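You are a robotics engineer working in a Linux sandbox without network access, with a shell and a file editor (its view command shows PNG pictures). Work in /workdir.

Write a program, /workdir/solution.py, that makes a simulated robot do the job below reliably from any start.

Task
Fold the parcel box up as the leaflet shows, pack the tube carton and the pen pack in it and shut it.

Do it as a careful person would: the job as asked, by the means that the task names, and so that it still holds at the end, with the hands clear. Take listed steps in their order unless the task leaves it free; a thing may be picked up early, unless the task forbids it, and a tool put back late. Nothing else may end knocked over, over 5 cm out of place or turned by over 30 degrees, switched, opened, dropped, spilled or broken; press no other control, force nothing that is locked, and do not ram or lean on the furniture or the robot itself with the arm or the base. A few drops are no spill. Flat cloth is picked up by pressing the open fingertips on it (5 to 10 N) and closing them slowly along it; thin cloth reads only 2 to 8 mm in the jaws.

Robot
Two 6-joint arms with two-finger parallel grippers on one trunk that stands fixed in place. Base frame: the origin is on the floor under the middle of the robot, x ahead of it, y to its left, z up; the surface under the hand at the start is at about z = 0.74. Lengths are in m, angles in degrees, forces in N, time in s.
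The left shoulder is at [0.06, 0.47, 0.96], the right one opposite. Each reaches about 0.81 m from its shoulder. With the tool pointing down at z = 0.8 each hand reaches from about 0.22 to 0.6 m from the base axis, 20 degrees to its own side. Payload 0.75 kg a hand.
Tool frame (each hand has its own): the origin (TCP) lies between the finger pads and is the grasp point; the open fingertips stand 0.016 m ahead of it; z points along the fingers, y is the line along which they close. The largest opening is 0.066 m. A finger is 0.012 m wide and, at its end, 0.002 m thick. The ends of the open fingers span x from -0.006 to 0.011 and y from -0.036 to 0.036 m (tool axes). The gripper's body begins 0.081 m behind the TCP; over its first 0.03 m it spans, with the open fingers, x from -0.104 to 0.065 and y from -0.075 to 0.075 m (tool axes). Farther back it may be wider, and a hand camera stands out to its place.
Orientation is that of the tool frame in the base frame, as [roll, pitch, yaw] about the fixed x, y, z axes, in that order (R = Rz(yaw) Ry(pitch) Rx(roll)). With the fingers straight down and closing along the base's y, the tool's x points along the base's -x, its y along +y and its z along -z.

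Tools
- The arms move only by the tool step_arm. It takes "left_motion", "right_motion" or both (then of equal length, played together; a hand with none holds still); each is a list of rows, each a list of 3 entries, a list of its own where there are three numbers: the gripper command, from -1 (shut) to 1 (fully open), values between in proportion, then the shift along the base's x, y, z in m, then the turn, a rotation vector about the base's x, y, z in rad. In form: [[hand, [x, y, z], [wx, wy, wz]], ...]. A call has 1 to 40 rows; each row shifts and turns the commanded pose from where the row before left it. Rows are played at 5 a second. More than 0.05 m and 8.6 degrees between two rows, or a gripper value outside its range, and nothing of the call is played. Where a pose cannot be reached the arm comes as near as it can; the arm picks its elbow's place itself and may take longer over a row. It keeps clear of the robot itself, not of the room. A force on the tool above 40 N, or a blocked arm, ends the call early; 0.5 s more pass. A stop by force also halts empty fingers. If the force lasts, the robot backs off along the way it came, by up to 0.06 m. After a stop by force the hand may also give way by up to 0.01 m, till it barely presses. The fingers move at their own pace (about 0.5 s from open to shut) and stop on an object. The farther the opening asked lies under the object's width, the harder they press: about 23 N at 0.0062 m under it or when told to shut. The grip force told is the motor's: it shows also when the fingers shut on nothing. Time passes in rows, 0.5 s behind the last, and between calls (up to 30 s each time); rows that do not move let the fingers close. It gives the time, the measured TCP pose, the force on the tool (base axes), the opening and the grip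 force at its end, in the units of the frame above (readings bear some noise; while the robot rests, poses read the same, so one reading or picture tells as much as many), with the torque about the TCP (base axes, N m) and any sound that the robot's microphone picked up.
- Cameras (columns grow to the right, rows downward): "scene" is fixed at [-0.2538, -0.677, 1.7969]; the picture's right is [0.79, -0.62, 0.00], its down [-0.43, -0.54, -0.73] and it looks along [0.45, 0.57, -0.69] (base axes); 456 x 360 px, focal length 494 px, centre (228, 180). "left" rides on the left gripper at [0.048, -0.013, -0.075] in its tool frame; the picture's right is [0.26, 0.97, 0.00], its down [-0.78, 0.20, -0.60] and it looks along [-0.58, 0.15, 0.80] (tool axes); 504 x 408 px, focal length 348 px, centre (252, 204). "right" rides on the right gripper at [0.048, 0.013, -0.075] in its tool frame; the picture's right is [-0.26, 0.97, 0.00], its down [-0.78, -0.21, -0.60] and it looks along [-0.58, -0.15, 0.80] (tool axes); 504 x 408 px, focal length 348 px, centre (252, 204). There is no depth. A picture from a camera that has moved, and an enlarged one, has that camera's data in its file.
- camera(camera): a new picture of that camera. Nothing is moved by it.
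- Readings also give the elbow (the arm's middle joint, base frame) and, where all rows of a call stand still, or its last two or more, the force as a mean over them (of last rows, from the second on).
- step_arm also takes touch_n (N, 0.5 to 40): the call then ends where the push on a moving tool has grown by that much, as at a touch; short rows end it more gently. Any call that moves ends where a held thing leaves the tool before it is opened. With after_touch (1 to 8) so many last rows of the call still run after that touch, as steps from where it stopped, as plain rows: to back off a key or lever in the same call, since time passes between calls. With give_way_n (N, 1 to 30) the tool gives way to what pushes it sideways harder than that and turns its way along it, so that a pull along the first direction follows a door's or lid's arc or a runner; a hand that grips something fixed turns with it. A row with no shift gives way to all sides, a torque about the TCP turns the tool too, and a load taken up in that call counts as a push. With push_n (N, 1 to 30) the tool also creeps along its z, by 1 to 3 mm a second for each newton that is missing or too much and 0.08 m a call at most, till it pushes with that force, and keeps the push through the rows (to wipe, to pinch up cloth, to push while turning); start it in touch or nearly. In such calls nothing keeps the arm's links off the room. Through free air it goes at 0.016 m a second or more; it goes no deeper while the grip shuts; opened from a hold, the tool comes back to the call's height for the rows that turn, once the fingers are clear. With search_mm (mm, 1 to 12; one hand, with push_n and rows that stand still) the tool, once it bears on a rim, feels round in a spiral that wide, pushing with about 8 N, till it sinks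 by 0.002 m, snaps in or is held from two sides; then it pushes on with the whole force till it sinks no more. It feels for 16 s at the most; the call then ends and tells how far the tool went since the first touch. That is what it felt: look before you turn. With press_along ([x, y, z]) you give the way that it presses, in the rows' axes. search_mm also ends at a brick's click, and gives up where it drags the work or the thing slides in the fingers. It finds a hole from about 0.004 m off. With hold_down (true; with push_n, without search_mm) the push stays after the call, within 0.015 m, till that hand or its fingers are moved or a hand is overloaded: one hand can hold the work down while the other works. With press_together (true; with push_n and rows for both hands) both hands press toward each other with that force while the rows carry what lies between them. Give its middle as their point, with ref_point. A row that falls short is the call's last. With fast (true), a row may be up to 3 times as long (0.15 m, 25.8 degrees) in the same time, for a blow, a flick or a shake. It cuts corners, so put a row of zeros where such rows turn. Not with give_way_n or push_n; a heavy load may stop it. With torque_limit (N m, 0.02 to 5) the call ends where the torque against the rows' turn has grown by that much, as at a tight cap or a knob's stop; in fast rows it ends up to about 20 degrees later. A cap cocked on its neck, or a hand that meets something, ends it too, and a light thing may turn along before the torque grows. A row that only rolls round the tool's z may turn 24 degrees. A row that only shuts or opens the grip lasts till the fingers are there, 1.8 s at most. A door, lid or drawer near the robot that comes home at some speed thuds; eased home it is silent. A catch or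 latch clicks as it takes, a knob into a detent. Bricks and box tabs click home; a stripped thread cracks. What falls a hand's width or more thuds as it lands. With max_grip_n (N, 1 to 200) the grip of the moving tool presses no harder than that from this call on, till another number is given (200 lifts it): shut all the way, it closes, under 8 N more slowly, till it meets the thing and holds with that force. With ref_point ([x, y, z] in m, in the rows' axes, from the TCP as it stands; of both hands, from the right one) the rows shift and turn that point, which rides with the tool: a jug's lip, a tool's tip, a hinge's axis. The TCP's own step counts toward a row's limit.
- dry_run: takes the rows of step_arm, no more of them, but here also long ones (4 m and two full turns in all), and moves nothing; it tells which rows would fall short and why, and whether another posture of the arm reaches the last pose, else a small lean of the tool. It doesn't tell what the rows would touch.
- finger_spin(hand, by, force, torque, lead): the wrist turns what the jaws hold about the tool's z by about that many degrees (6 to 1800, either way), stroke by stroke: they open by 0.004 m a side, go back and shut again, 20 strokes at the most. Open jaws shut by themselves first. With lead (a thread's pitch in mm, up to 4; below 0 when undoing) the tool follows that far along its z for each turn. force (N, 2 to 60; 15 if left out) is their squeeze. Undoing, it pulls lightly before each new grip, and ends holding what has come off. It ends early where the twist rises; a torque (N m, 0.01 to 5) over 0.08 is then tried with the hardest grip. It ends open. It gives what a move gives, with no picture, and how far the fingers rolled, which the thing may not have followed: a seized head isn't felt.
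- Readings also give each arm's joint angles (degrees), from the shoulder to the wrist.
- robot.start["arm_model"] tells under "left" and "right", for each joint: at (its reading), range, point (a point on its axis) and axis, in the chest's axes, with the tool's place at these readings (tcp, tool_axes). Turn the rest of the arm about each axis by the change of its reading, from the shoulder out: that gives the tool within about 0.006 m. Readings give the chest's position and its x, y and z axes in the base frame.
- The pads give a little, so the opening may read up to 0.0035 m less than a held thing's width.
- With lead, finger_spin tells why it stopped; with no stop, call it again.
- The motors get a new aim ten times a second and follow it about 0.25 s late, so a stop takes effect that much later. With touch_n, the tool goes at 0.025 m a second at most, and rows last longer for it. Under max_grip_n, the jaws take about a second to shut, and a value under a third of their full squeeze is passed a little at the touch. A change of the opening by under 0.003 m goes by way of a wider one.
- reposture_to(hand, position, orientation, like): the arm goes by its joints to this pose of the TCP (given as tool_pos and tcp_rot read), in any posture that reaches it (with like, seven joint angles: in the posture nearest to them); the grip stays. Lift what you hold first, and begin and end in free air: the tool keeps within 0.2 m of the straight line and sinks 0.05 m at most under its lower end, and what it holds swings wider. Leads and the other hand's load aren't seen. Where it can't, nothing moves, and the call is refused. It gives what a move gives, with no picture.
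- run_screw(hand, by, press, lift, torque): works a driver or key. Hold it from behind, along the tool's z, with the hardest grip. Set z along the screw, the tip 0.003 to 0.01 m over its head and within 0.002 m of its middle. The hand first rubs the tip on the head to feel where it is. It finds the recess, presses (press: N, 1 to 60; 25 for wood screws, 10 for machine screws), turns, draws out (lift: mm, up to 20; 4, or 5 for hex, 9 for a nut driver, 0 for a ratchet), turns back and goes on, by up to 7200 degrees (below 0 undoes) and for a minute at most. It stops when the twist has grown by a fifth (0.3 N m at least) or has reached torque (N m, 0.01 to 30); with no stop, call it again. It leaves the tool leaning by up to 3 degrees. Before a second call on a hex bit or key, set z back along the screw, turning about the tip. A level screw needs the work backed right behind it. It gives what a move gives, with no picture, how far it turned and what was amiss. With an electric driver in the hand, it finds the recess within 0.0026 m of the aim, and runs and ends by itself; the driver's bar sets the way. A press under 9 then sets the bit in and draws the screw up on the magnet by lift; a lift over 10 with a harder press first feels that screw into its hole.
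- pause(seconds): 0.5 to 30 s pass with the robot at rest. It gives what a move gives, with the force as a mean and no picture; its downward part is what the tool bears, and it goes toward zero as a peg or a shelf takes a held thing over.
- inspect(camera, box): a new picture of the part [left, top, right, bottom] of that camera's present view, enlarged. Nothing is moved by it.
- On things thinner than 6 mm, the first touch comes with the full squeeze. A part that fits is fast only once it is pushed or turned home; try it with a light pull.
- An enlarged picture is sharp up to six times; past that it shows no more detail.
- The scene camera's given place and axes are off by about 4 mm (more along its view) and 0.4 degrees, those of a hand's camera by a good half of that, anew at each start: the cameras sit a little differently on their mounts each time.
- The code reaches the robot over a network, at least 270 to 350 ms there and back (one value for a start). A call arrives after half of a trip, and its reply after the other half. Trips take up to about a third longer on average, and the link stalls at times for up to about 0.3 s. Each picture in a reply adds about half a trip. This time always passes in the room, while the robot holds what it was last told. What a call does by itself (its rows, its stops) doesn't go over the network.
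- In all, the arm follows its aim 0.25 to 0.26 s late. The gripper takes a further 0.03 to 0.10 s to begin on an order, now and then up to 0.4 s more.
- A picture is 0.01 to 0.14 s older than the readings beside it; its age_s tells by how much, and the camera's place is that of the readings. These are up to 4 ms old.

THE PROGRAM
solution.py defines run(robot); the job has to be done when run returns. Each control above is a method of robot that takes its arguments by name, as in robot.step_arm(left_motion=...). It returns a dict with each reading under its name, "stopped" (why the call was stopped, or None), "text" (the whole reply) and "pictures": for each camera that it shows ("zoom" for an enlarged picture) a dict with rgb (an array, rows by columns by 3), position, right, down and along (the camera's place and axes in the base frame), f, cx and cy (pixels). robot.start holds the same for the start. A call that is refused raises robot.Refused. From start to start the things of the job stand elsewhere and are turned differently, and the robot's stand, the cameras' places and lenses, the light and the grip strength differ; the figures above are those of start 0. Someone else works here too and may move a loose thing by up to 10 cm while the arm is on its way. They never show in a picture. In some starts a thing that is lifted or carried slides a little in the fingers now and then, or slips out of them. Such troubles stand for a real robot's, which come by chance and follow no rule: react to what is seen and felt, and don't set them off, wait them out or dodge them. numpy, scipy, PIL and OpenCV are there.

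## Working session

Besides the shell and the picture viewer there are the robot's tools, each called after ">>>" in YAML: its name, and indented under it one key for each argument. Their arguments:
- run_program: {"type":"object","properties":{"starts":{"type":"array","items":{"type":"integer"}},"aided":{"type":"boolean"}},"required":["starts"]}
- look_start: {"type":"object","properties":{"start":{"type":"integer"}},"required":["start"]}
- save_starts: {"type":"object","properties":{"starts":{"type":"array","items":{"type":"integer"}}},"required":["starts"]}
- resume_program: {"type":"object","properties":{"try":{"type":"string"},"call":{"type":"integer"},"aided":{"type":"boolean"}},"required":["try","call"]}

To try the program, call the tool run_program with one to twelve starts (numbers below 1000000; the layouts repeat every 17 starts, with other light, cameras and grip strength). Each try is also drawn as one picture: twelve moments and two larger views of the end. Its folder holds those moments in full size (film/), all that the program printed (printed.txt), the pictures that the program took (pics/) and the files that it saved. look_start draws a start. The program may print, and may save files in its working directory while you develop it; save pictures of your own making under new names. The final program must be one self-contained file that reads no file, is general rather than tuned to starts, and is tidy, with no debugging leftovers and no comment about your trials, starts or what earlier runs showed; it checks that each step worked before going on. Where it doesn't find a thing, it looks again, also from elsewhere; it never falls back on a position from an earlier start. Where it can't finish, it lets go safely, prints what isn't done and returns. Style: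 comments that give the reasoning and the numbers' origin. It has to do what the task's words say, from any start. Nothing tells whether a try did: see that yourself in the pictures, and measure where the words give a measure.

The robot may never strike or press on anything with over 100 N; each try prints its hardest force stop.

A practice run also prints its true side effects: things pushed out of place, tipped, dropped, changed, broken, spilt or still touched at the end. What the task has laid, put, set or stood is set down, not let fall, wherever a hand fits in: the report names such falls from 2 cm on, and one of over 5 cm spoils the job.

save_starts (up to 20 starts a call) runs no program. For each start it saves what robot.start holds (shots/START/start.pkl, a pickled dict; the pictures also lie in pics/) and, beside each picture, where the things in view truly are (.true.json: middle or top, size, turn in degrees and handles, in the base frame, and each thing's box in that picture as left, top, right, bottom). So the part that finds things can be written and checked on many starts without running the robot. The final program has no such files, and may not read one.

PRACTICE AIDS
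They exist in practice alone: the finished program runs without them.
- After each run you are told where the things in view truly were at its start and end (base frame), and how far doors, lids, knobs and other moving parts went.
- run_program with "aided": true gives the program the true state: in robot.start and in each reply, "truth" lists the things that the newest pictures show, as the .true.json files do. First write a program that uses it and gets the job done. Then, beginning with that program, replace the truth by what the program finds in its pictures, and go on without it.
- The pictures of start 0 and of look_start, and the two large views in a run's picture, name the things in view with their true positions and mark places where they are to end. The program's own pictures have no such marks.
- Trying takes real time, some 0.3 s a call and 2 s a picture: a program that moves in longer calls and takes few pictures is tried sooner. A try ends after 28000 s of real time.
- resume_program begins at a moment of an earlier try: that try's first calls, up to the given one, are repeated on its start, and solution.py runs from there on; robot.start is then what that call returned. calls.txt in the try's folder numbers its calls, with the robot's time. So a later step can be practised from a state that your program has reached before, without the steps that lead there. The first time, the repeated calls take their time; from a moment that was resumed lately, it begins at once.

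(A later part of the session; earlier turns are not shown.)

```bash
cd /workdir; cut -c1-230 runs/068_start26/notes.txt; for k in 3 18 23 30 31 33 32 29 21 24 19; do echo "## $k"; grep -E "TROUBLE|SOUND|rocked|calibration|True" runs/068_start$k/notes.txt | sed -E 's/\(the readings.*measured one//; s/SOUND ([0-9]+).*heard/\1 heard/' | cut -c1-250; done
```

```text
calibration 17 [0.6 0.8 1.3 0.5 1.1 1.  1.6 0.8 1.8 1.5 1.1 0.6 2.  0.3 0.9 0.9 1.7] [array([ 0.6,  0. ,  0.1, -0.6,  1.7, -0.1]), array([ 0.2,  0.2, -0.8,  0.9,  1.5,  2.3])]
36 glance pen pack 0.86 [-0.8  0. ] true [0.544, -0.262, 0.749] -7.0 err [-0.2  3.2]
41 glance pen pack 0.75 [-0.2  0. ] true [0.544, -0.262, 0.749] -7.0 err [-0.4  3.2]
45 picked pen pack  @0.454,0.127,80 r [ 153.  -365.6    3.7] F[ 0.3 -0.   5.3] w38.0
49 carried pen pack False  @0.454,0.127,80 r [  26.1 -519.9    4.5] F[-1.6 -0.2  2. ] w38.0
52 glance pen pack 0.88 [ 3.  -2.2] true [0.392, -0.393, 0.749] 0.0 err [0.9 2.5]
== 56 t=121 finding the things:  @0.454,0.127,80 moved [ 0.1  0.  -0. ] err [-3.4  2.7  0.6] sh 0.97 {}
edge 0.31750000000000017
59 on  @0.454,0.127,80 l [-3.6 36.4  1.7] F[ 2.1 -0.3 11.4] w0.0 r [   0. -211.    3.] F[-0.5 -1.  10.7] w0.0
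== 64 t=143 raising the near side:  @0.454,0.067,86 moved [ 3.8 10.4 -3.6] err [-2.7  3.4  0.4] sh 1.00 {}
68 on  @0.454,0.067,86 l [-2.4 38.7  1.5] F[ 2.1 -2.  11.6] w0.1 r [  -0.1 -212.     3.7] F[ 0.4  1.3 11.1] w0.0
== 73 t=165 raising the near side:  @0.453,0.061,88 moved [ 2.5  4.8 -2.1] err [-3.   3.8 -0.1] sh 0.99 {}
81 prised NFE=53 @0.453,0.061,88 l [-115.    94.5   50.5] F[0.3 2.5 0.8] w45.0 r [-60.4 -21.9   1.8] F[-0.7 -8.8 21.1] w0.0
84 gripped NFE=89 @0.453,0.062,88 l [-112.9   81.8   41.7] F[-1.1 -0.6  1.1] w2.0
84 TROUBLE the left hand cannot reach [0.4 0.1 0.8] NFE=89 @0.453,0.062,88 l [-112.9   81.8   41.7] F[-1.1 -0.6  1.1] w2.0 r [-60.3 -22.2   2.1] F[-2.3 -3.6 23.1] w0.0
== 92 t=218 raising the near side: NFE=45 @0.452,0.062,88 moved [-0.6 -0.1  0.3] err [-2.6  2.7  0.1] sh 0.98 {'NS': -1}
== 96 t=225 raising the near side: NFE=45 @0.452,0.062,88 moved [-0.5 -0.3  0.3] err [-2.5  2.5  0.1] sh 0.99 {'NS': 0}
102 gripped NFE=90 @0.452,0.062,88 l [-111.    79.6   41.5] F[-2.2  0.9  4.2] w1.9
102 TROUBLE the left hand cannot reach [0.4 0.1 0.8] NFE=90 @0.452,0.062,88 l [-111.    79.6   41.5] F[-2.2  0.9  4.2] w1.9 r [-57.7 -24.2   1.9] F[-4.6 -5.3 24.7] w0.0
== 110 t=261 raising the near side: NFE=48 @0.453,0.061,88 moved [0.4 0.  0.2] err [-3.1  3.5  0.3] sh 0.99 {'NS': 0}
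== 114 t=269 raising the near side: NFE=48 @0.453,0.061,88 moved [ 0.5 -0.3  0.2] err [-3.   3.2  0.4] sh 0.98 {'NS': 1}
120 gripped NFE=89 @0.453,0.062,88 l [-112.    80.3   42. ] F[-0.9 -0.2  0.2] w1.6
120 TROUBLE the left hand cannot reach [0.4 0.1 0.8] NFE=89 @0.453,0.062,88 l [-112.    80.3   42. ] F[-0.9 -0.2  0.2] w1.6 r [-59.1 -23.5   2.2] F[-3.7 -7.  24.6] w0.1
== 128 t=305 raising the near side: NFE=49 @0.453,0.061,88 moved [ 0.3 -0.  -0.1] err [-2.7  3.2  0.3] sh 1.00 {'NS': 1}
== 132 t=312 raising the near side: NFE=49 @0.453,0.061,88 moved [ 0.3 -0.1 -0.1] err [-2.7  3.1  0.3] sh 0.99 {'NS': 1}
Traceback (most recent call last):
  File "solution.py", line 1893, in run
    J.stage=name; step()
                  ~~~~^^
  File "solution.py", line 1807, in <lambda>
    ("raising the near side", lambda: self.raise_side(-1)),
                                      ~~~~~~~~~~~~~~~^^^^
  File "solution.py", line 1765, in raise_side
    self.fold(place, lambda: self.fold_side(s), {side: 77}, [(side, front_ear), (front_ear,), (back_ear,)])
    ~~~~~~~~~^^^^^^^^^^^^^^^^^^^^^^^^^^^^^^^^^^^^^^^^^^^^^^^^^^^^^^^^^^^^^^^^^^^^^^^^^^^^^^^^^^^^^^^^^^^^^^
  File "solution.py", line 1629, in fold
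    raise Trouble(", ".join(f"the {name} is at {self.box.angle[name]:.0f} degrees" for name in least))
<run_path>.Trouble: the near side is at 1 degrees

END NFE=49 @0.453,0.061,88
## 3
calibration 16 [0.7 1.2 0.4 0.8 0.7 2.4 0.5 1.8 0.9 1.4 1.3 1.3 2.  2.  1.4 2. ] [array([ 0.9,  0. , -0.1, -1.7,  1.2,  0.1]), array([ 1.9,  0.3, -0.1, -4.6, -1.5, -2.6])]
60 TROUBLE stopped in row 22 (left hand): the force on the tool passed its limit at 40 N   @0.404,0.104,85 l [-5.3 25.5  2.3] F[ 2.2 -2.7  1.5] w0.1 r [   6.4 -234.4    4.3] F[-2.  -2.5  0.9] w0.0
259 heard: click, click stops so far: 1, the hardes
## 18
calibration 17 [0.5 0.9 0.7 1.  0.7 1.6 1.4 1.1 1.2 1.2 1.3 0.4 1.  1.  1.4 1.  0.7] [array([-0.3,  0.1, -0.1,  1.3, -0.4,  0.7]), array([ 0.2, -0. ,  0. , -0.4, -0.9,  0.2])]
257 heard: click, click
## 23
calibration 17 [0.8 1.1 1.3 0.9 0.9 1.  0.7 0.7 0.9 1.1 1.6 0.7 1.8 1.2 0.7 0.8 1.5] [array([-0.5,  0.4, -0.6, -0.1, -1.3,  4. ]), array([ 0.8,  0.1, -0. , -3.3, -0.7,  2.4])]
294 heard: click, click
## 30
calibration 17 [0.4 0.8 1.1 0.5 0.3 0.4 0.9 0.3 1.1 0.8 0.3 0.4 0.9 0.6 0.9 1.  1.1] [array([ 0.2,  0. , -0. , -1.2, -1.3,  0.6]), array([-0.8,  0. , -0.2,  1.2,  0.1,  4.3])]
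263 heard: click, click
## 31
calibration 16 [1.2 0.6 0.6 0.5 1.4 1.2 1.4 1.2 1.4 0.9 0.8 1.5 1.2 1.  1.  1. ] [array([ 0.7, -0.4,  0.9, -0.1, -0.1, -0.7]), array([-0. ,  0.2, -0.5,  1.5, -0.1,  1.5])]
268 TROUBLE stopped in row 2 (left hand): the force on the tool passed its limit at 45 N  FW=82 WT=91 IW=16 FS=92 FFE=105 FBE=82 NS=91 NFE=100 NBE=83 @0.365,0.019,90 l [ 1.9 71.5 43.9] F[-0.6  2.   4.5] w37.8 r [ -5.6 -66.8  74.2] F[-0.5 -0.5 -0.1] w
311 rocked FW=90 WT=75 IW=106 FS=89 FFE=90 FBE=81 NS=90 NFE=90 NBE=82 @0.362,0.029,-270 l [-1.4 79.5  7.5] F[-2.3  2.5  1.6] w8.6
312 heard: click, click stops so far: 1, the hardes
## 33
calibration 17 [0.8 0.7 0.9 0.5 0.4 0.4 0.9 0.4 1.1 0.7 0.4 0.4 1.  0.8 0.5 0.5 1.5] [array([-0. ,  0.1, -0. ,  0.6,  0.5,  0.8]), array([ 1. , -0. ,  0. , -1.5, -1. , -4.3])]
243 rocked FW=90 WT=72 IW=108 FS=88 FFE=90 FBE=82 NS=88 NFE=90 NBE=82 @0.359,-0.027,-91 r [ 1.5 78.1 10.5] F[-3.   3.5  1.8] w8.3
245 heard: click, click
## 32
calibration 16 [0.6 1.1 0.9 0.8 0.8 1.1 1.2 1.4 1.1 1.6 0.5 1.  1.3 1.  1.8 1.2] [array([-0.6,  0.2, -0.4,  1.1, -1.7,  2.5]), array([-1.3, -0.3,  0.3,  2.8, -1.4,  4.7])]
288 heard: click, click
## 29
calibration 17 [1.1 1.  0.8 1.1 0.8 2.4 1.2 2.7 1.5 2.  1.1 1.5 1.3 1.5 1.2 1.5 1.7] [array([ 0.7,  0. , -0.4, -3.6, -0.1, -1. ]), array([-0.7,  0.1,  0.1, -0.4,  1.6,  0.8])]
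281 heard: click, click
## 21
calibration 17 [0.6 0.7 0.4 0.7 0.7 1.  1.2 0.6 1.3 1.2 0.5 1.  0.8 0.6 0.9 0.9 0.9] [array([ 0.1,  0.2, -0.3, -0.4, -0.4,  2.9]), array([-0.8,  0.2, -0.3,  1.5,  0.3, -0.3])]
269 heard: click, click
## 24
calibration 16 [1.  1.3 0.7 0.6 0.9 1.1 0.7 1.2 1.4 1.  0.9 0.8 0.6 0.9 1.5 1.2] [array([ 0.3, -0. , -0.1, -2.6, -3. , -3.3]), array([-1.8, -0. , -0.3,  2.7,  0.8, -0.4])]
280 heard: click, click
## 19
calibration 15 [1.5 1.1 0.8 0.7 1.  0.5 0.9 0.8 0.6 0.8 1.1 0.4 1.  1.  0.8] [array([-1.9,  0. ,  0.2,  4. , -0.7, -3.8]), array([-1. , -0.2,  0.3,  1.8,  1.5,  0.8])]
285 heard: click, click
```

View /workdir/runs/068_start18/film.png

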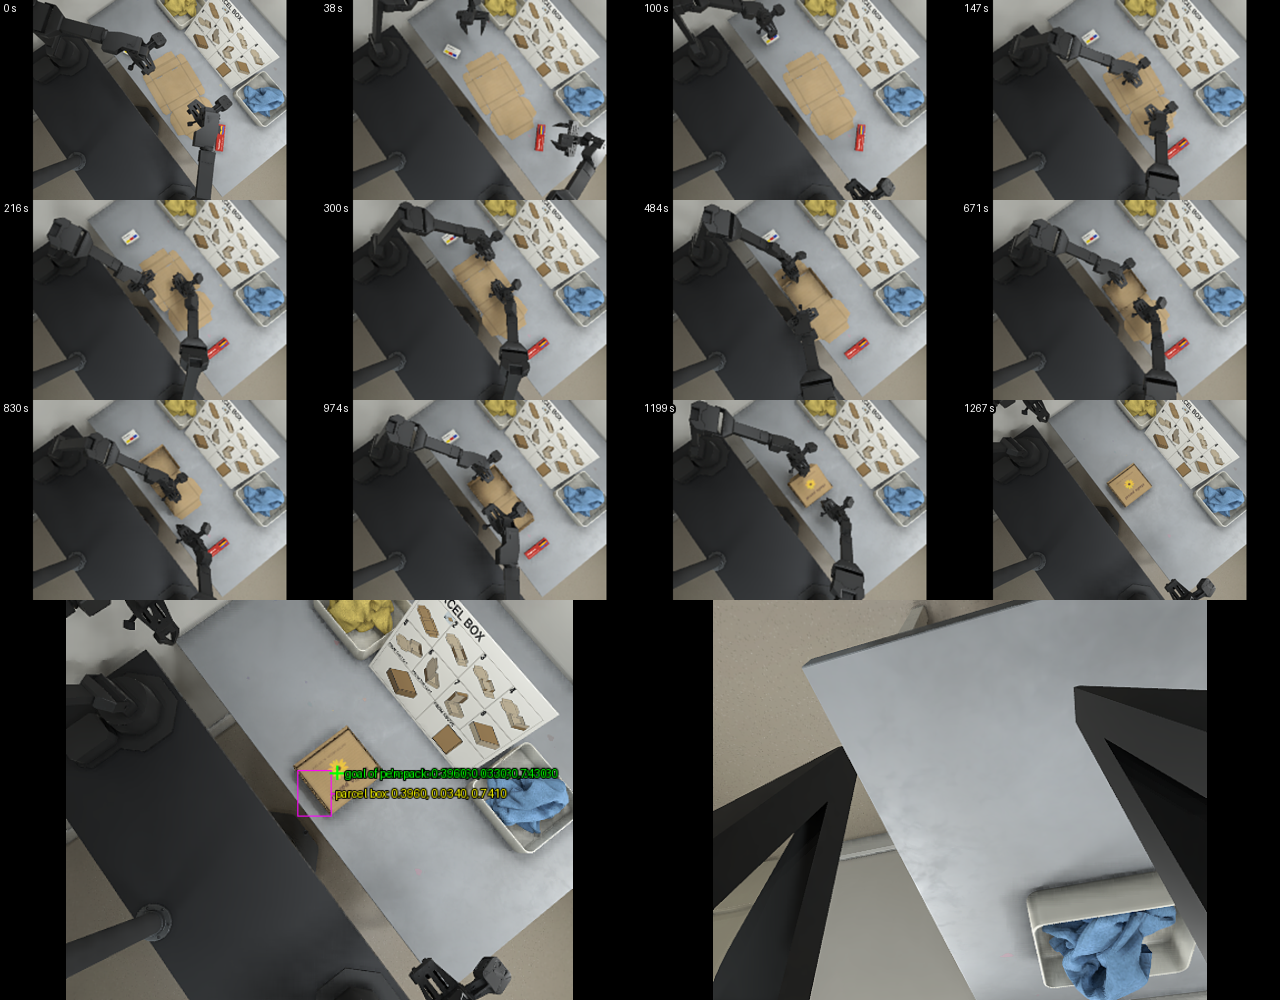

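```bash
cd /workdir; for k in 3 18 23 30 31 33 32 29 21 24 19; do echo "## $k $(grep ^edge runs/068_start$k/notes.txt)"; grep -E "^[0-9]+ (88/112|pinched|seated|flap in|rolled|eased|home|top off)" runs/068_start$k/notes.txt | sed -E 's/ (FBE|NBE|FS|NS|FaW|NW)=[0-9]+//g; s/@[-0-9.,]+//' | awk '{ if ($2=="88/112"||$2=="pinched"||$2=="seated") print; else {gsub(/ (FW|WT|IW|FFE|NFE)=[0-9]+/,""); print} }' | cut -c1-170; done
```

```text
## 3 edge 0.165
248 88/112 FW=88 WT=95 IW=17 FFE=97 NFE=91  l [ 0.4 67.  32.7] F[-2.8  3.3 11.7] w39.7
255 pinched FW=90 WT=73 IW=107 FFE=90 NFE=90  l [-1.1 79.4 11.1] F[ 1.  -1.6 -1.7] w8.3
268 seated FW=90 WT=80 IW=99 FFE=90 NFE=90  l [-53.3  79.2  47.5] F[-1.3  1.1 20.9] w0.2
274 seated FW=90 WT=80 IW=99 FFE=90 NFE=90  l [45.1 79.4 47.6] F[-3.3  2.8 19.9] w0.2
495 flap in BW=88 LID=69 FL=116 FS=nan NS=nan  r [  0.4 -84.7  38.6] F[-1.8 -3.1  0.2] w0.0 l [-0.8 41.5 85.7] F[-0.3  1.7  1.8] w38.2
496 rolled BW=90 LID=83 FL=94 FS=nan NS=nan  r [ -1.7 -83.5  38.3] F[-0.7 -2.2  0.5] w0.0 l [-2.4 50.6 58.2] F[-2.   3.1  1.4] w45.7
497 eased BW=90 LID=85 FL=93 FS=nan NS=nan  r [ -3.  -84.3  38.4] F[-1.4 -0.8  1.1] w0.0 l [-5.1 53.6 54. ] F[ 2.2 -2.9 -0.6] w61.9
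501 home BW=90 LID=93 FL=87 FS=nan FaW=nan  r [ -2.6 -84.5  38.4] F[-0.3 -0.3  0.1] w0.0 l [-6.6 56.7 39.5] F[-2.   1.7  4.8] w62.3
502 top off BW=90 LID=93 FL=87 FS=nan NS=nan  r [ -2.5 -84.4  38.3] F[-1.1 -1.6  0.3] w0.0 l [-2.9 54.9 84.3] F[ 1.2 -1.1 -2.1] w62.3
## 18 edge 0.2475000000000001
249 88/112 FW=87 WT=94 IW=20 FFE=96 NFE=89  l [ 0.9 68.1 34.7] F[-3.7  5.3 15.5] w39.3
255 pinched FW=90 WT=72 IW=108 FFE=90 NFE=90  l [-1.4 79.1  9.1] F[ 2.4 -2.3 -1.4] w8.4
266 seated FW=89 WT=88 IW=91 FFE=90 NFE=90  l [-51.6  75.8  49.1] F[ 0.6 -1.2 17.9] w0.0
272 seated FW=90 WT=88 IW=91 FFE=90 NFE=90  l [46.7 78.1 48.8] F[-0.1 -0.  20.7] w0.0
486 flap in BW=90 LID=70 FL=116 FS=nan NS=nan  r [  2.3 -84.   38.4] F[-1.4 -4.5  2.1] w0.0 l [ 0.4 43.9 84.3] F[-3.3  5.   2.1] w38.2
487 rolled BW=90 LID=83 FL=94 FS=nan NS=nan  r [  1.5 -83.8  38.3] F[-0.6 -3.9  1.3] w0.0 l [-1.5 49.2 60. ] F[-1.4  4.3  1.9] w46.0
488 eased BW=88 LID=86 FL=92 FS=nan NS=nan  r [ -1.3 -85.3  38.2] F[-0.1 -0.5  1.1] w0.0 l [-1.7 51.8 55. ] F[ 2.5 -2.  -0.9] w61.9
492 home BW=90 LID=93 FL=87 FS=nan FaW=nan  r [ -0.3 -85.4  38.1] F[-0.6 -1.2  1. ] w0.0 l [-2.2 56.8 40.7] F[ 1.  -0.2  7.7] w61.8
493 top off BW=87 LID=93 FL=86 FS=nan NS=nan  r [ -0.3 -85.2  38.1] F[-0.8  0.1  0.2] w0.0 l [ 2.1 57.5 85.1] F[-0.  -0.9 -2.9] w61.8
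## 23 edge 0.165
284 88/112 FW=85 WT=93 IW=16 FFE=99 NFE=89  l [10.7 64.3 37.6] F[-4.4  6.1 18.5] w39.9
290 pinched FW=90 WT=73 IW=107 FFE=90 NFE=90  l [ 9.6 75.7 12.1] F[ 0.4 -0.7  0.3] w8.4
303 seated FW=89 WT=82 IW=97 FFE=90 NFE=90  l [-47.   76.1  49.2] F[-0.1  0.5 19.1] w0.1
308 seated FW=90 WT=90 IW=90 FFE=90 NFE=90  l [51.9 73.6 48.4] F[-0.2 -0.1 23.9] w0.1
543 flap in BW=88 LID=73 FL=114 FS=nan NS=nan  r [  2.9 -89.9  38.1] F[-2.2 -6.7  1.4] w0.1 l [ 2.9 40.2 85.3] F[-3.1  6.1  2.1] w38.6
544 rolled BW=88 LID=85 FL=92 FS=nan NS=nan  r [  2.7 -89.6  38.1] F[-1.6 -5.2  0.7] w0.1 l [ 0.9 44.5 60. ] F[-1.4  4.8  1.8] w46.3
545 eased BW=87 LID=87 FL=90 FS=nan NS=nan  r [  0.9 -90.7  38.6] F[-1.7  0.2  1.1] w0.1 l [ 0.5 47.  56.1] F[ 3.3 -3.7 -1. ] w62.7
549 home BW=88 LID=95 FL=85 FS=nan FaW=nan  r [  1.2 -89.6  38.3] F[-0.1 -0.7  0.6] w0.1 l [-0.4 51.8 40.5] F[-0.9 -0.8  7. ] w62.3
550 top off BW=87 LID=95 FL=85 FS=nan NS=nan  r [  1.3 -89.6  38.2] F[-0.8 -1.2 -0.2] w0.1 l [ 2.3 51.3 84.1] F[-0.1  0.3 -2.2] w62.3
## 30 edge 0.2525000000000001
253 88/112 FW=85 WT=93 IW=18 FFE=98 NFE=89  l [ 7.2 66.2 36.4] F[-3.7  5.1 16.7] w39.3
260 pinched FW=90 WT=72 IW=108 FFE=90 NFE=90  l [ 7.2 76.5  9.9] F[ 1.1 -1.  -2.4] w8.1
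273 seated FW=89 WT=82 IW=97 FFE=90 NFE=90  l [-46.2  77.5  48.3] F[-0.9  0.3 23.1] w0.0
278 seated FW=89 WT=83 IW=96 FFE=90 NFE=90  l [51.3 76.7 48.1] F[ 3.3 -2.7 17.9] w0.0
478 flap in BW=88 LID=69 FL=111 FS=nan NS=nan  r [  3.4 -86.   37. ] F[ 1.2 -2.4 -0.6] w0.1 l [ 1.8 41.6 85.6] F[-2.4  4.7  1.3] w38.4
479 rolled BW=88 LID=85 FL=92 FS=nan NS=nan  r [  3.1 -86.7  36.4] F[ 0.7 -1.  -0.4] w0.1 l [ 0.8 45.3 59.4] F[-1.8  4.3  1.5] w46.1
480 eased BW=87 LID=86 FL=90 FS=nan NS=nan  r [ -0.2 -87.8  36.4] F[ 0.8 -0.1 -1. ] w0.1 l [ 1.  48.7 57.1] F[ 2.7 -4.2  0.2] w62.2
484 home BW=88 LID=95 FL=85 FS=nan FaW=nan  r [ -1.1 -88.5  36.4] F[ 0.4  0.7 -0.5] w0.1 l [-0.3 53.6 39.8] F[-1.1  0.7  7. ] w62.0
485 top off BW=88 LID=95 FL=85 FS=nan NS=nan  r [ -1.1 -88.5  36.5] F[-0.3  0.2  0.2] w0.1 l [ 4.7 52.  84.2] F[ 0.8 -0.4 -1.8] w62.0
## 31 edge 0.17250000000000004
264 88/112 FW=80 WT=92 IW=15 FFE=107 NFE=105  l [ 1.9 71.7 42.4] F[-9.2 12.9 24.6] w38.2
304 88/112 FW=85 WT=90 IW=30 FFE=94 NFE=92  l [-2.1 68.2 32.7] F[-2.2  3.2  9.8] w39.4
310 pinched FW=89 WT=79 IW=88 FFE=90 NFE=90  l [-1.4 74.4  7.7] F[ 1.8 -3.2 -0.6] w18.2
322 seated FW=89 WT=84 IW=95 FFE=90 NFE=90  l [-51.5  78.4  50.1] F[ 0.5 -1.8 20.1] w0.0
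327 seated FW=89 WT=92 IW=87 FFE=90 NFE=90  l [47.3 79.  48.6] F[-2.   1.3 21.4] w0.0
539 flap in BW=88 LID=68 FL=110 FS=nan NS=nan  r [  1.  -83.2  36.7] F[-1.7 -4.9  1.5] w0.0 l [-0.  45.1 88.5] F[-2.4  4.7  1.2] w38.5
540 rolled BW=90 LID=82 FL=95 FS=nan NS=nan  r [ -0.1 -81.2  37.7] F[-1.6 -3.   0.8] w0.0 l [-1.2 51.3 60.9] F[-1.9  4.   0.9] w46.5
541 eased BW=90 LID=83 FL=94 FS=nan NS=nan  r [ -1.7 -82.6  37.8] F[-1.6 -1.4  0.6] w0.0 l [-1.1 53.2 58.2] F[ 2.6 -4.4 -0.3] w61.6
545 home BW=90 LID=92 FL=88 FS=nan FaW=nan  r [ -1.6 -81.6  37.9] F[ 0.6 -1.2  1.1] w0.0 l [-3.8 59.5 41.5] F[-1.   1.   6.4] w61.5
546 top off BW=90 LID=92 FL=88 FS=nan NS=nan  r [ -1.5 -81.5  37.8] F[-0.1 -1.7 -0.4] w0.0 l [ 0.1 57.9 86.6] F[ 0.5  0.8 -2.6] w61.5
## 33 edge 0.16500000000000004
236 88/112 FW=88 WT=95 IW=16 FFE=96 NFE=90  r [ 3.4 66.5 33.9] F[-2.3  5.1 13. ] w39.6
242 pinched FW=88 WT=86 IW=78 FFE=90 NFE=90  r [ 0.8 72.2  9.5] F[ 1.9 -3.  -1.4] w19.8
254 seated FW=89 WT=83 IW=96 FFE=90 NFE=90  r [-50.9  78.1  48.2] F[-0.7 -0.2 20.5] w0.1
260 seated FW=89 WT=83 IW=96 FFE=90 NFE=90  r [50.4 76.7 48.4] F[ 0.4  0.2 17.3] w0.1
460 flap in BW=90 LID=68 FL=114 FS=nan NS=nan  l [ -1.9 -86.2  35.6] F[-0.5 -4.5  0.9] w0.0 r [-4.4 41.8 84.5] F[-2.5  5.4  1.9] w38.3
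461 rolled BW=86 LID=86 FL=105 FS=nan NS=nan  l [ -3.1 -88.5  35.3] F[-1.9 -4.5 -0.6] w0.0 r [-5.8 40.9 58.6] F[-1.5  3.   4.2] w49.7
462 eased BW=87 LID=86 FL=90 FS=nan FaW=nan  l [ -5.5 -91.   35.7] F[-1.7 -1.1 -0.3] w0.0 r [-6.1 43.9 56.3] F[ 1.6 -4.1 -0.3] w62.1
466 home BW=87 LID=89 FL=90 FS=nan FaW=nan  l [ -4.9 -90.7  36.1] F[0.3 0.2 0.1] w0.0 r [-5.  45.9 51.8] F[-2.2  1.9 21.4] w61.6
467 top off BW=87 LID=89 FL=90 FS=nan NS=nan  l [ -4.9 -90.6  36.2] F[-1.   0.1  1.6] w0.0 r [-2.5 50.1 83.2] F[ 0.1 -0.9 -2.6] w62.1
## 32 edge 0.18500000000000005
281 88/112 FW=86 WT=94 IW=18 FFE=97 NFE=89  r [ 7.5 66.1 35.9] F[-3.6  6.4 17.8] w39.7
287 pinched FW=90 WT=78 IW=103 FFE=90 NFE=90  r [ 5.1 78.9 10.2] F[ 0.9 -2.3 -2.4] w8.5
297 seated FW=89 WT=90 IW=89 FFE=90 NFE=90  r [-46.   75.9  49. ] F[ 2.1 -1.  20.4] w0.0
303 seated FW=89 WT=91 IW=88 FFE=90 NFE=90  r [52.9 77.3 48.7] F[-1.1  0.8 20.5] w0.0
501 flap in BW=90 LID=68 FL=113 FS=nan NS=nan  l [  5.4 -84.1  35.7] F[-1.9 -5.6 -0.3] w0.0 r [ 0.9 44.3 85.1] F[-3.1  5.6  1.8] w38.1
502 rolled BW=90 LID=84 FL=94 FS=nan NS=nan  l [  5.6 -83.4  35.7] F[-1.7 -4.9  0.5] w0.0 r [ 1.2 50.4 57.9] F[-2.8  5.6  2.2] w45.8
503 eased BW=89 LID=86 FL=92 FS=nan NS=nan  l [  2.3 -84.4  35.9] F[-1.3 -1.6  0.3] w0.0 r [ 0.6 49.5 54.8] F[ 2.5 -3.2 -0.2] w62.1
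507 home BW=89 LID=93 FL=87 FS=nan FaW=nan  l [  3.2 -84.7  36.1] F[-0.7 -1.7  0.1] w0.0 r [-0.3 54.5 40.9] F[-0.7 -0.   8.6] w62.5
508 top off BW=89 LID=93 FL=87 FS=nan FaW=nan  l [  3.2 -84.6  36.1] F[ 0.1 -1.2  1.3] w0.0 r [ 2.  55.1 83.1] F[-0.3 -0.  -0.5] w62.5
## 29 edge 0.165
270 88/112 FW=87 WT=95 IW=15 FFE=97 NFE=94  l [ 3.8 63.8 33.8] F[-4.5  5.4 15.9] w39.4
277 pinched FW=90 WT=73 IW=107 FFE=90 NFE=90  l [ 2.9 74.9  8. ] F[ 1.1 -2.5 -2.9] w8.4
290 seated FW=90 WT=79 IW=100 FFE=90 NFE=90  l [-50.6  78.   45.8] F[-0.4  1.8 18.7] w0.0
296 seated FW=90 WT=83 IW=96 FFE=90 NFE=90  l [50.2 74.  47.1] F[-0.9  2.  20. ] w0.0
515 flap in BW=88 LID=72 FL=112 FS=nan NS=nan  r [  2.5 -89.4  35.9] F[-1.6 -4.2  1.1] w0.1 l [ 1.7 39.  83.5] F[-2.   5.4  2. ] w38.2
516 rolled BW=87 LID=85 FL=91 FS=nan NS=nan  r [  3.3 -90.6  35.7] F[-0.9 -4.5  1.9] w0.1 l [ 0.2 42.2 58.5] F[-2.5  5.1  2.3] w45.9
517 eased BW=87 LID=86 FL=90 FS=nan NS=nan  r [ -1.3 -92.1  35.8] F[-0.4 -0.7  1.1] w0.1 l [ 0.1 45.3 55.4] F[ 2.6 -3.3 -0.9] w61.7
521 home BW=88 LID=94 FL=85 FS=nan NS=nan  r [ -1.  -92.   36.1] F[-0.6  1.   0.9] w0.1 l [-0.7 49.6 38. ] F[0.  0.2 7.5] w61.4
522 top off BW=88 LID=94 FL=85 FS=nan NS=nan  r [ -1.  -91.9  36. ] F[-0.1  0.5  1. ] w0.1 l [ 2.2 49.2 83.6] F[-0.5  1.2 -1.9] w61.8
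## 21 edge 0.17750000000000005
252 88/112 FW=87 WT=94 IW=21 FFE=95 NFE=90  l [ 4.7 66.8 33.1] F[-2.3  3.8 12.7] w39.5
258 pinched FW=90 WT=70 IW=108 FFE=90 NFE=90  l [ 3.9 77.5 12.1] F[ 0.8 -1.4  0.6] w9.3
269 seated FW=89 WT=92 IW=87 FFE=90 NFE=90  l [-47.1  76.6  48.9] F[ 0.3 -1.3 20.7] w0.2
275 seated FW=89 WT=92 IW=87 FFE=90 NFE=90  l [53.  76.3 48.6] F[-0.7 -0.3 20.8] w0.2
472 flap in BW=89 LID=71 FL=111 FS=nan NS=nan  r [  0.9 -84.4  35.7] F[-2.5 -5.1  1.9] w0.0 l [ 1.9 45.4 86. ] F[-2.2  5.5  2.2] w38.4
473 rolled BW=89 LID=84 FL=93 FS=nan NS=nan  r [  1.7 -85.   36.5] F[-2.7 -3.8  1.5] w0.0 l [ 0.8 48.6 58.9] F[-2.5  4.1  1.7] w46.2
474 eased BW=88 LID=87 FL=91 FS=nan NS=nan  r [ -0.8 -86.3  36.7] F[-2.8 -1.5  1.2] w0.0 l [-0.1 50.  55.6] F[ 2.2 -3.2 -1.2] w62.3
478 home BW=89 LID=94 FL=86 FS=nan FaW=nan  r [ -0.1 -85.   37.3] F[-1.  -0.4  0.4] w0.0 l [-0.9 55.4 40.9] F[ 0.1 -0.   7.4] w62.2
479 top off BW=88 LID=94 FL=86 FS=nan NS=nan  r [ -0.1 -85.9  37.3] F[-1.3 -0.6  0.4] w0.0 l [ 1.2 54.3 82.7] F[ 0.4  0.3 -2.5] w62.2
## 24 edge 0.19750000000000006
270 88/112 FW=88 WT=95 IW=20 FFE=95 NFE=90  l [11.3 61.8 32.1] F[-1.2  3.4 11.9] w40.0
277 pinched FW=90 WT=72 IW=108 FFE=90 NFE=90  l [ 9.6 73.9  5.8] F[ 2.1 -1.8 -3.1] w8.4
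290 seated FW=90 WT=80 IW=99 FFE=90 NFE=90  l [-42.3  75.4  48.6] F[-0.5  0.5 23.3] w0.0
294 seated FW=90 WT=91 IW=88 FFE=90 NFE=90  l [59.3 70.8 48.4] F[-1.6  2.  22.8] w0.0
508 flap in BW=89 LID=71 FL=114 FS=nan NS=nan  r [  3.9 -88.8  36.1] F[-0.7 -3.6  1.3] w0.1 l [ 5.6 38.4 82.5] F[-3.1  4.2  1.8] w38.2
509 rolled BW=89 LID=86 FL=92 FS=nan NS=nan  r [  3.3 -89.3  36. ] F[-1.2 -2.2 -0.1] w0.1 l [ 4.8 44.5 55.4] F[-2.8  4.6  1.6] w45.3
510 eased BW=88 LID=88 FL=91 FS=nan NS=nan  r [  1.4 -89.6  36.3] F[-1.  -0.6  1.5] w0.1 l [ 4.5 49.1 52.7] F[ 3.6 -2.9 -0.3] w61.8
514 home BW=88 LID=95 FL=85 FS=nan FaW=nan  r [  1.4 -89.2  35.8] F[-1.4 -1.6  1.7] w0.1 l [ 3.1 52.2 40.4] F[-0.1  0.8  9.6] w61.6
515 top off BW=88 LID=95 FL=85 FS=nan FaW=nan  r [  1.4 -89.2  35.8] F[-0.7 -0.9  0.5] w0.1 l [ 4.5 51.5 82.4] F[-0.2 -0.  -1.7] w61.6
## 19 edge 0.18500000000000005
275 88/112 FW=89 WT=95 IW=16 FFE=97 NFE=91  l [ 0.7 66.4 35. ] F[-3.5  3.6 13.4] w39.5
281 pinched FW=90 WT=72 IW=109 FFE=90 NFE=90  l [-0.3 77.5 11.6] F[ 1.1 -0.7 -0.5] w8.4
295 seated FW=89 WT=88 IW=92 FFE=90 NFE=90  l [-52.2  77.2  48.5] F[ 0.8 -1.3 19.7] w0.1
301 seated FW=89 WT=89 IW=90 FFE=90 NFE=90  l [47.2 74.4 48.3] F[ 1.6 -1.7 19. ] w0.1
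497 flap in BW=88 LID=72 FL=114 FS=nan NS=nan  r [ -6.9 -85.2  36.8] F[-1.8 -5.8  1. ] w0.1 l [-5.8 42.6 84. ] F[-2.8  5.5  2.1] w38.2
498 rolled BW=88 LID=85 FL=92 FS=nan NS=nan  r [ -5.6 -84.6  37. ] F[-1.3 -4.5  0.8] w0.1 l [-6.7 47.9 58.3] F[-2.   4.   2.9] w46.6
499 eased BW=87 LID=88 FL=90 FS=nan FaW=nan  r [ -9.9 -86.4  37.3] F[-2.2 -1.4  1.8] w0.1 l [-8.2 49.3 54.1] F[ 2.6 -4.3  0. ] w62.5
503 home BW=88 LID=95 FL=85 FS=nan FaW=nan  r [ -9.4 -85.3  37.5] F[-0.8 -2.   0. ] w0.1 l [-8.7 54.  40.4] F[-1.7  1.1  8.6] w62.0
504 top off BW=88 LID=95 FL=85 FS=nan FaW=nan  r [ -9.3 -85.3  37.5] F[-1.1 -1.1  1. ] w0.1 l [-7.6 54.  81.2] F[-0.  -0.2 -2.7] w62.0
```

```bash
cd /workdir/dev; python3 k1.py 68 31 hooked 270 FW,WT,IW,FFE,NFE,FS,NS; python3 k1.py 68 23,3 hooked pinched FW,WT,IW,FFE,NFE,FS,NS; grep -E "^== " ../runs/068_start31/notes.txt | sed -n '7,16p' | cut -c1-220; python3 k1.py 68 3 57 61 FW 2
```

```text
#### 31
256 FW36 WT103 IW7 FFE83 NFE82 FS82 NS84 @357,28 [  1.8 103.8  29.4] L54 F[-0.3  4.8  2.9] w47.0 g0 
257 FW36 WT102 IW8 FFE83 NFE82 FS82 NS84 @357,28 [-0.  93.8 37.9] L56 F[ 0.1  2.8 -1.8] w40.5 g0 
258 FW40 WT98 IW7 FFE83 NFE82 FS82 NS84 @357,28 [ 0.1 91.9 40.3] L55 F[-0.9  5.  -3.5] w40.9 g2 
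259 FW50 WT93 IW6 FFE83 NFE82 FS82 NS84 @357,28 [ 1.1 86.1 42.7] L55 F[-1.8  6.1 -1.6] w41.5 g2 
260 FW62 WT89 IW6 FFE86 NFE85 FS82 NS83 @357,28 [ 1.7 79.  43.9] L51 F[-1.8  6.2 -0.8] w41.5 g3 
261 FW73 WT88 IW6 FFE99 NFE97 FS83 NS84 @357,28 [ 1.7 71.8 44.5] L37 F[-0.1  1.6  2. ] w40.7 g2 
262 FW76 WT95 IW10 FFE103 NFE101 FS90 NS90 @357,28 [ 1.7 70.5 40. ] L22 F[-2.3  5.3 12.3] w40.4 g1 
263 FW79 WT93 IW14 FFE106 NFE104 FS92 NS92 @357,28 [ 1.9 68.8 40. ] L17 F[-4.7  6.7 14.4] w40.0 g0 
264 FW80 WT92 IW15 FFE107 NFE105 FS92 NS92 @357,28 [ 2.7 67.8 42.4] L8 F[-9.2 12.9 24.6] w38.2 g0 
265 FW82 WT92 IW14 FFE107 NFE105 FS92 NS92 @358,26 [ 3.8 67.9 42.1] L8 F[-4.5  8.  22.2] w39.4 g0 
266 FW82 WT92 IW14 FFE107 NFE105 FS92 NS92 @360,23 [ 2.8 66.9 43.2] L5 F[-7.4  9.3 26.5] w37.6 g4 
267 FW82 WT90 IW18 FFE107 NFE105 FS92 NS92 @361,22 [ 2.9 66.5 43.1] L4 F[-10.1  12.3  34.1] w37.7 g12 
268 FW82 WT91 IW16 FFE105 NFE100 FS92 NS91 @365,19 [ 2.7 67.6 43.9] L4 F[-0.6  2.   4.5] w37.8 g2 
269 FW83 WT91 IW12 FFE102 NFE94 FS90 NS90 @364,11 [ 3.5 75.2 45.4] L5 F[ 1.5 -1.2  4.8] w49.8 g0 
270 FW47 WT56 IW6 FFE83 NFE82 FS83 NS84 @362,-27 [  4.6 118.4  99.9] L4 F[ 0.1 -0.2 -2. ] w49.8 g0 
#### 23
276 FW43 WT100 IW7 FFE85 NFE82 FS82 NS85 @354,31 [  6.5 102.1  30.4] L55 F[-1.7  5.3  4.5] w47.9 g0 
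277 FW42 WT100 IW7 FFE84 NFE82 FS82 NS85 @354,30 [ 4.6 94.2 37.4] L56 F[-0.1  4.4 -1.1] w40.4 g1 
278 FW47 WT96 IW7 FFE82 NFE82 FS82 NS85 @354,30 [ 4.6 91.8 39.4] L55 F[ 0.3  3.7 -3.4] w40.8 g4 
279 FW64 WT81 IW5 FFE84 NFE85 FS81 NS84 @354,30 [ 5.  84.9 44. ] L56 F[-1.7  4.4 -1.2] w40.4 g2 
280 FW75 WT75 IW4 FFE90 NFE87 FS81 NS84 @354,30 [ 4.8 78.1 45.2] L51 F[-1.3  5.5 -2.2] w40.7 g2 
281 FW84 WT75 IW5 FFE101 NFE95 FS82 NS84 @354,30 [ 4.7 71.7 45.2] L37 F[0.4 1.4 1.3] w40.0 g1 
282 FW84 WT96 IW8 FFE99 NFE92 FS91 NS90 @354,30 [ 4.9 73.  37.1] L22 F[-0.4  1.   6.4] w40.4 g1 
283 FW85 WT94 IW12 FFE99 NFE92 FS92 NS90 @354,30 [ 5.4 70.8 36.7] L17 F[-3.5  3.8 10.1] w39.8 g0 
284 FW85 WT93 IW16 FFE99 NFE89 FS92 NS90 @354,30 [ 7.1 67.2 37.6] L8 F[-4.4  6.1 18.5] w39.9 g0 
285 FW86 WT89 IW26 FFE97 NFE89 FS92 NS89 @354,30 [ 6.8 67.9 34.4] L8 F[-2.4  3.6 12.6] w39.6 g0 
286 FW86 WT85 IW40 FFE95 NFE89 FS92 NS89 @355,31 [ 6.4 67.  30.7] L4 F[-3.5  3.9 15.5] w36.7 g3 
287 FW88 WT97 IW48 FFE90 NFE90 FS90 NS90 @353,34 [ 5.5 68.  14.9] L1 F[-0.3  1.9  5.5] w31.3 g4 
288 FW89 WT98 IW60 FFE90 NFE90 FS90 NS90 @353,32 [ 5.4 71.2 11.2] L2 F[ 1.4 -2.   5.8] w23.7 g3 
289 FW89 WT92 IW68 FFE90 NFE90 FS90 NS90 @353,32 [ 5.4 71.6 11. ] L2 F[ 1.1 -2.6  9.2] w21.6 g19 
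290 FW90 WT73 IW107 FFE90 NFE90 FS88 NS89 @352,34 [ 6.  78.5 12.1] L2 F[ 0.4 -0.7  0.3] w8.4 g32 
#### 3
240 FW45 WT100 IW6 FFE85 NFE83 FS83 NS86 @355,30 [  0.5 101.1  29.3] L55 F[-2.   4.2  4.3] w48.0 g1 
241 FW44 WT100 IW7 FFE82 NFE83 FS83 NS86 @355,30 [-1.  92.6 36.5] L56 F[-0.5  4.3 -0.9] w40.1 g0 
242 FW48 WT96 IW7 FFE82 NFE83 FS83 NS85 @355,30 [-1.1 90.8 38.2] L55 F[-1.3  6.2 -1.5] w40.9 g3 
243 FW70 WT77 IW4 FFE86 NFE86 FS82 NS84 @355,30 [-0.3 81.2 43.2] L56 F[-0.9  4.7 -3.4] w40.4 g2 
244 FW80 WT73 IW4 FFE92 NFE89 FS82 NS84 @355,30 [ 0.  75.1 43.1] L51 F[-0.3  3.8 -0.8] w40.3 g2 
245 FW88 WT75 IW5 FFE103 NFE99 FS84 NS85 @355,30 [-0.1 69.7 42. ] L37 F[1.  1.8 0.7] w40.1 g0 
246 FW88 WT95 IW7 FFE98 NFE95 FS91 NS91 @355,30 [-0.1 71.1 34.4] L22 F[-0.4  1.8  5.5] w39.9 g1 
247 FW88 WT97 IW9 FFE98 NFE94 FS92 NS91 @355,30 [ 0.6 69.  33.9] L16 F[-2.2  3.7  7.2] w39.7 g0 
248 FW88 WT95 IW17 FFE97 NFE91 FS92 NS90 @355,30 [ 1.9 66.5 32.7] L8 F[-2.8  3.3 11.7] w39.7 g0 
249 FW89 WT96 IW21 FFE95 NFE91 FS92 NS90 @355,30 [ 1.3 67.1 30.1] L7 F[-1.1  2.7  6.9] w39.8 g0 
250 FW89 WT98 IW32 FFE92 NFE90 FS91 NS90 @355,32 [ 1.1 65.5 23.5] L4 F[-0.5  0.9  5.3] w35.8 g1 
251 FW89 WT97 IW44 FFE90 NFE90 FS91 NS90 @355,35 [ 0.4 65.3 13.9] L1 F[-0.4  0.8  2.5] w35.0 g2 
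252 FW88 WT97 IW57 FFE90 NFE90 FS91 NS90 @354,31 [ 1.5 70.2 11.3] L1 F[-1.4 -0.2  0.9] w26.8 g1 
253 FW89 WT98 IW60 FFE90 NFE90 FS91 NS90 @354,30 [ 1.5 71.1  9.6] L1 F[-1.2  1.4  5.5] w24.1 g3 
254 FW89 WT90 IW71 FFE90 NFE90 FS90 NS89 @354,30 [ 1.7 71.5  9.4] L2 F[-0.1 -0.1  8.8] w21.0 g19 
255 FW90 WT73 IW107 FFE90 NFE90 FS88 NS89 @355,28 [ 0.4 78.9 11.1] L2 F[ 1.  -1.6 -1.7] w8.3 g30 
== 175 t=435 turning in the front ears: FS=82 FFE=-9 NS=84 NFE=-5 NBE=-3 @0.362,0.029,90 moved [1.4 3.9 0.4] err [-0.6  2.9  0.4] sh 0.99 {}
== 195 t=507 turning in the front ears: FS=82 FFE=83 NS=84 NFE=82 NBE=-3 @0.361,0.031,90 moved [-1.3  1.6  0. ] err [-0.9  2.5  0.4] sh 0.98 {'FFE': 83, 'NFE': 83}
== 217 t=581 turning in the back ears: FS=83 FFE=83 FBE=82 NS=84 NFE=82 NBE=83 @0.361,0.030,90 moved [-0.2 -0.7  0.1] err [-1.1  2.9  0.5] sh 0.98 {'FBE': 83, 'NBE': 83}
== 240 t=641 locking the front wall: WT=46 FS=82 FFE=83 FBE=82 NS=84 NFE=82 NBE=83 @0.359,0.028,90 moved [-1.8 -1.  -0.3] err [-0.8  3.9  0.2] sh 0.98 {'WT': 47}
== 276 t=718 locking the front wall: FW=47 WT=56 IW=6 FS=83 FFE=83 FBE=82 NS=84 NFE=82 NBE=82 @0.362,-0.027,90 moved [  3.6 -54.5  -0.2] err [-0.2  4.4 -0.1] sh 0.99 {'FW': 49}
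== 280 t=726 locking the front wall: FW=47 WT=56 IW=6 FS=83 FFE=83 FBE=82 NS=84 NFE=82 NBE=82 @0.362,-0.027,90 moved [  3.6 -55.1  -0.3] err [-0.2  3.8 -0.1] sh 0.96 {'FW': 48}
== 288 t=747 locking the front wall: FW=45 WT=56 IW=6 FS=82 FFE=82 FBE=82 NS=84 NFE=82 NBE=82 @0.362,0.019,90 moved [ 1.1 -4.4  0.6] err [-0.9  4.6  0.6] sh 0.98 {}
== 317 t=817 locking the front wall: FW=89 WT=80 IW=99 FS=89 FFE=90 FBE=81 NS=90 NFE=90 NBE=82 @0.362,0.029,90 moved [-0.4  7.7 -0. ] err [-1.2  2.3  0.6] sh 0.98 {'FW': 89}
== 338 t=861 folding the back wall, the wings and the flap: FW=89 WT=91 IW=88 FS=89 FFE=90 FBE=81 NS=90 NFE=90 NBE=82 @0.404,0.154,89 moved [-3.2 -2.5 -0.1] err [-2.2  3.5  0.9] sh 1.00 {}
== 361 t=916 folding the back wall, the wings and the flap: FW=89 WT=90 IW=89 BW=7 LID=4 FS=89 FFE=90 FBE=82 NS=89 NFE=90 NBE=82 @0.404,0.159,90 moved [0.2 5.4 0.8] err [-2.   3.9  0.7] sh 0.98 {'BW': 9}
#### 3
57 FW-0 @365,232 [-3.8 39.2 13.5] L-2 F[-1.  -0.1  0.9] w0.0 g26 [   0.9 -220.8   12.4] L-0 F[0.  1.5 0.2] w0.0 g24 
58 FW-0 @365,232 [ 0.4 34.2 16.1] L-0 F[-2.1  1.   1. ] w0.0 g26 [   1.  -217.3   16.8] L-0 F[-2.6 -4.3  0.6] w0.0 g25 
59 FW0 @365,232 [-3.2 37.   2.3] L-0 F[ 1.5  0.5 12.5] w0.0 g26 [   2.1 -214.5    3.5] L-0 F[ 0.2 -0.9 14.9] w0.0 g24 
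60 FW0 @404,104 [-2.2 25.4  2.3] L-1 F[ 2.2 -2.7  1.5] w0.1 g1 [   9.5 -234.5    4.3] L0 F[-2.  -2.5  0.9] w0.0 g25 
61 FW0 @403,104 [-1.6 26.3  2.5] L-1 F[ 1.1 -0.9 -1. ] w0.0 g0 [  10.1 -232.6    4.9] L0 F[-2.3 -1.9  0.7] w0.0 g25 
```

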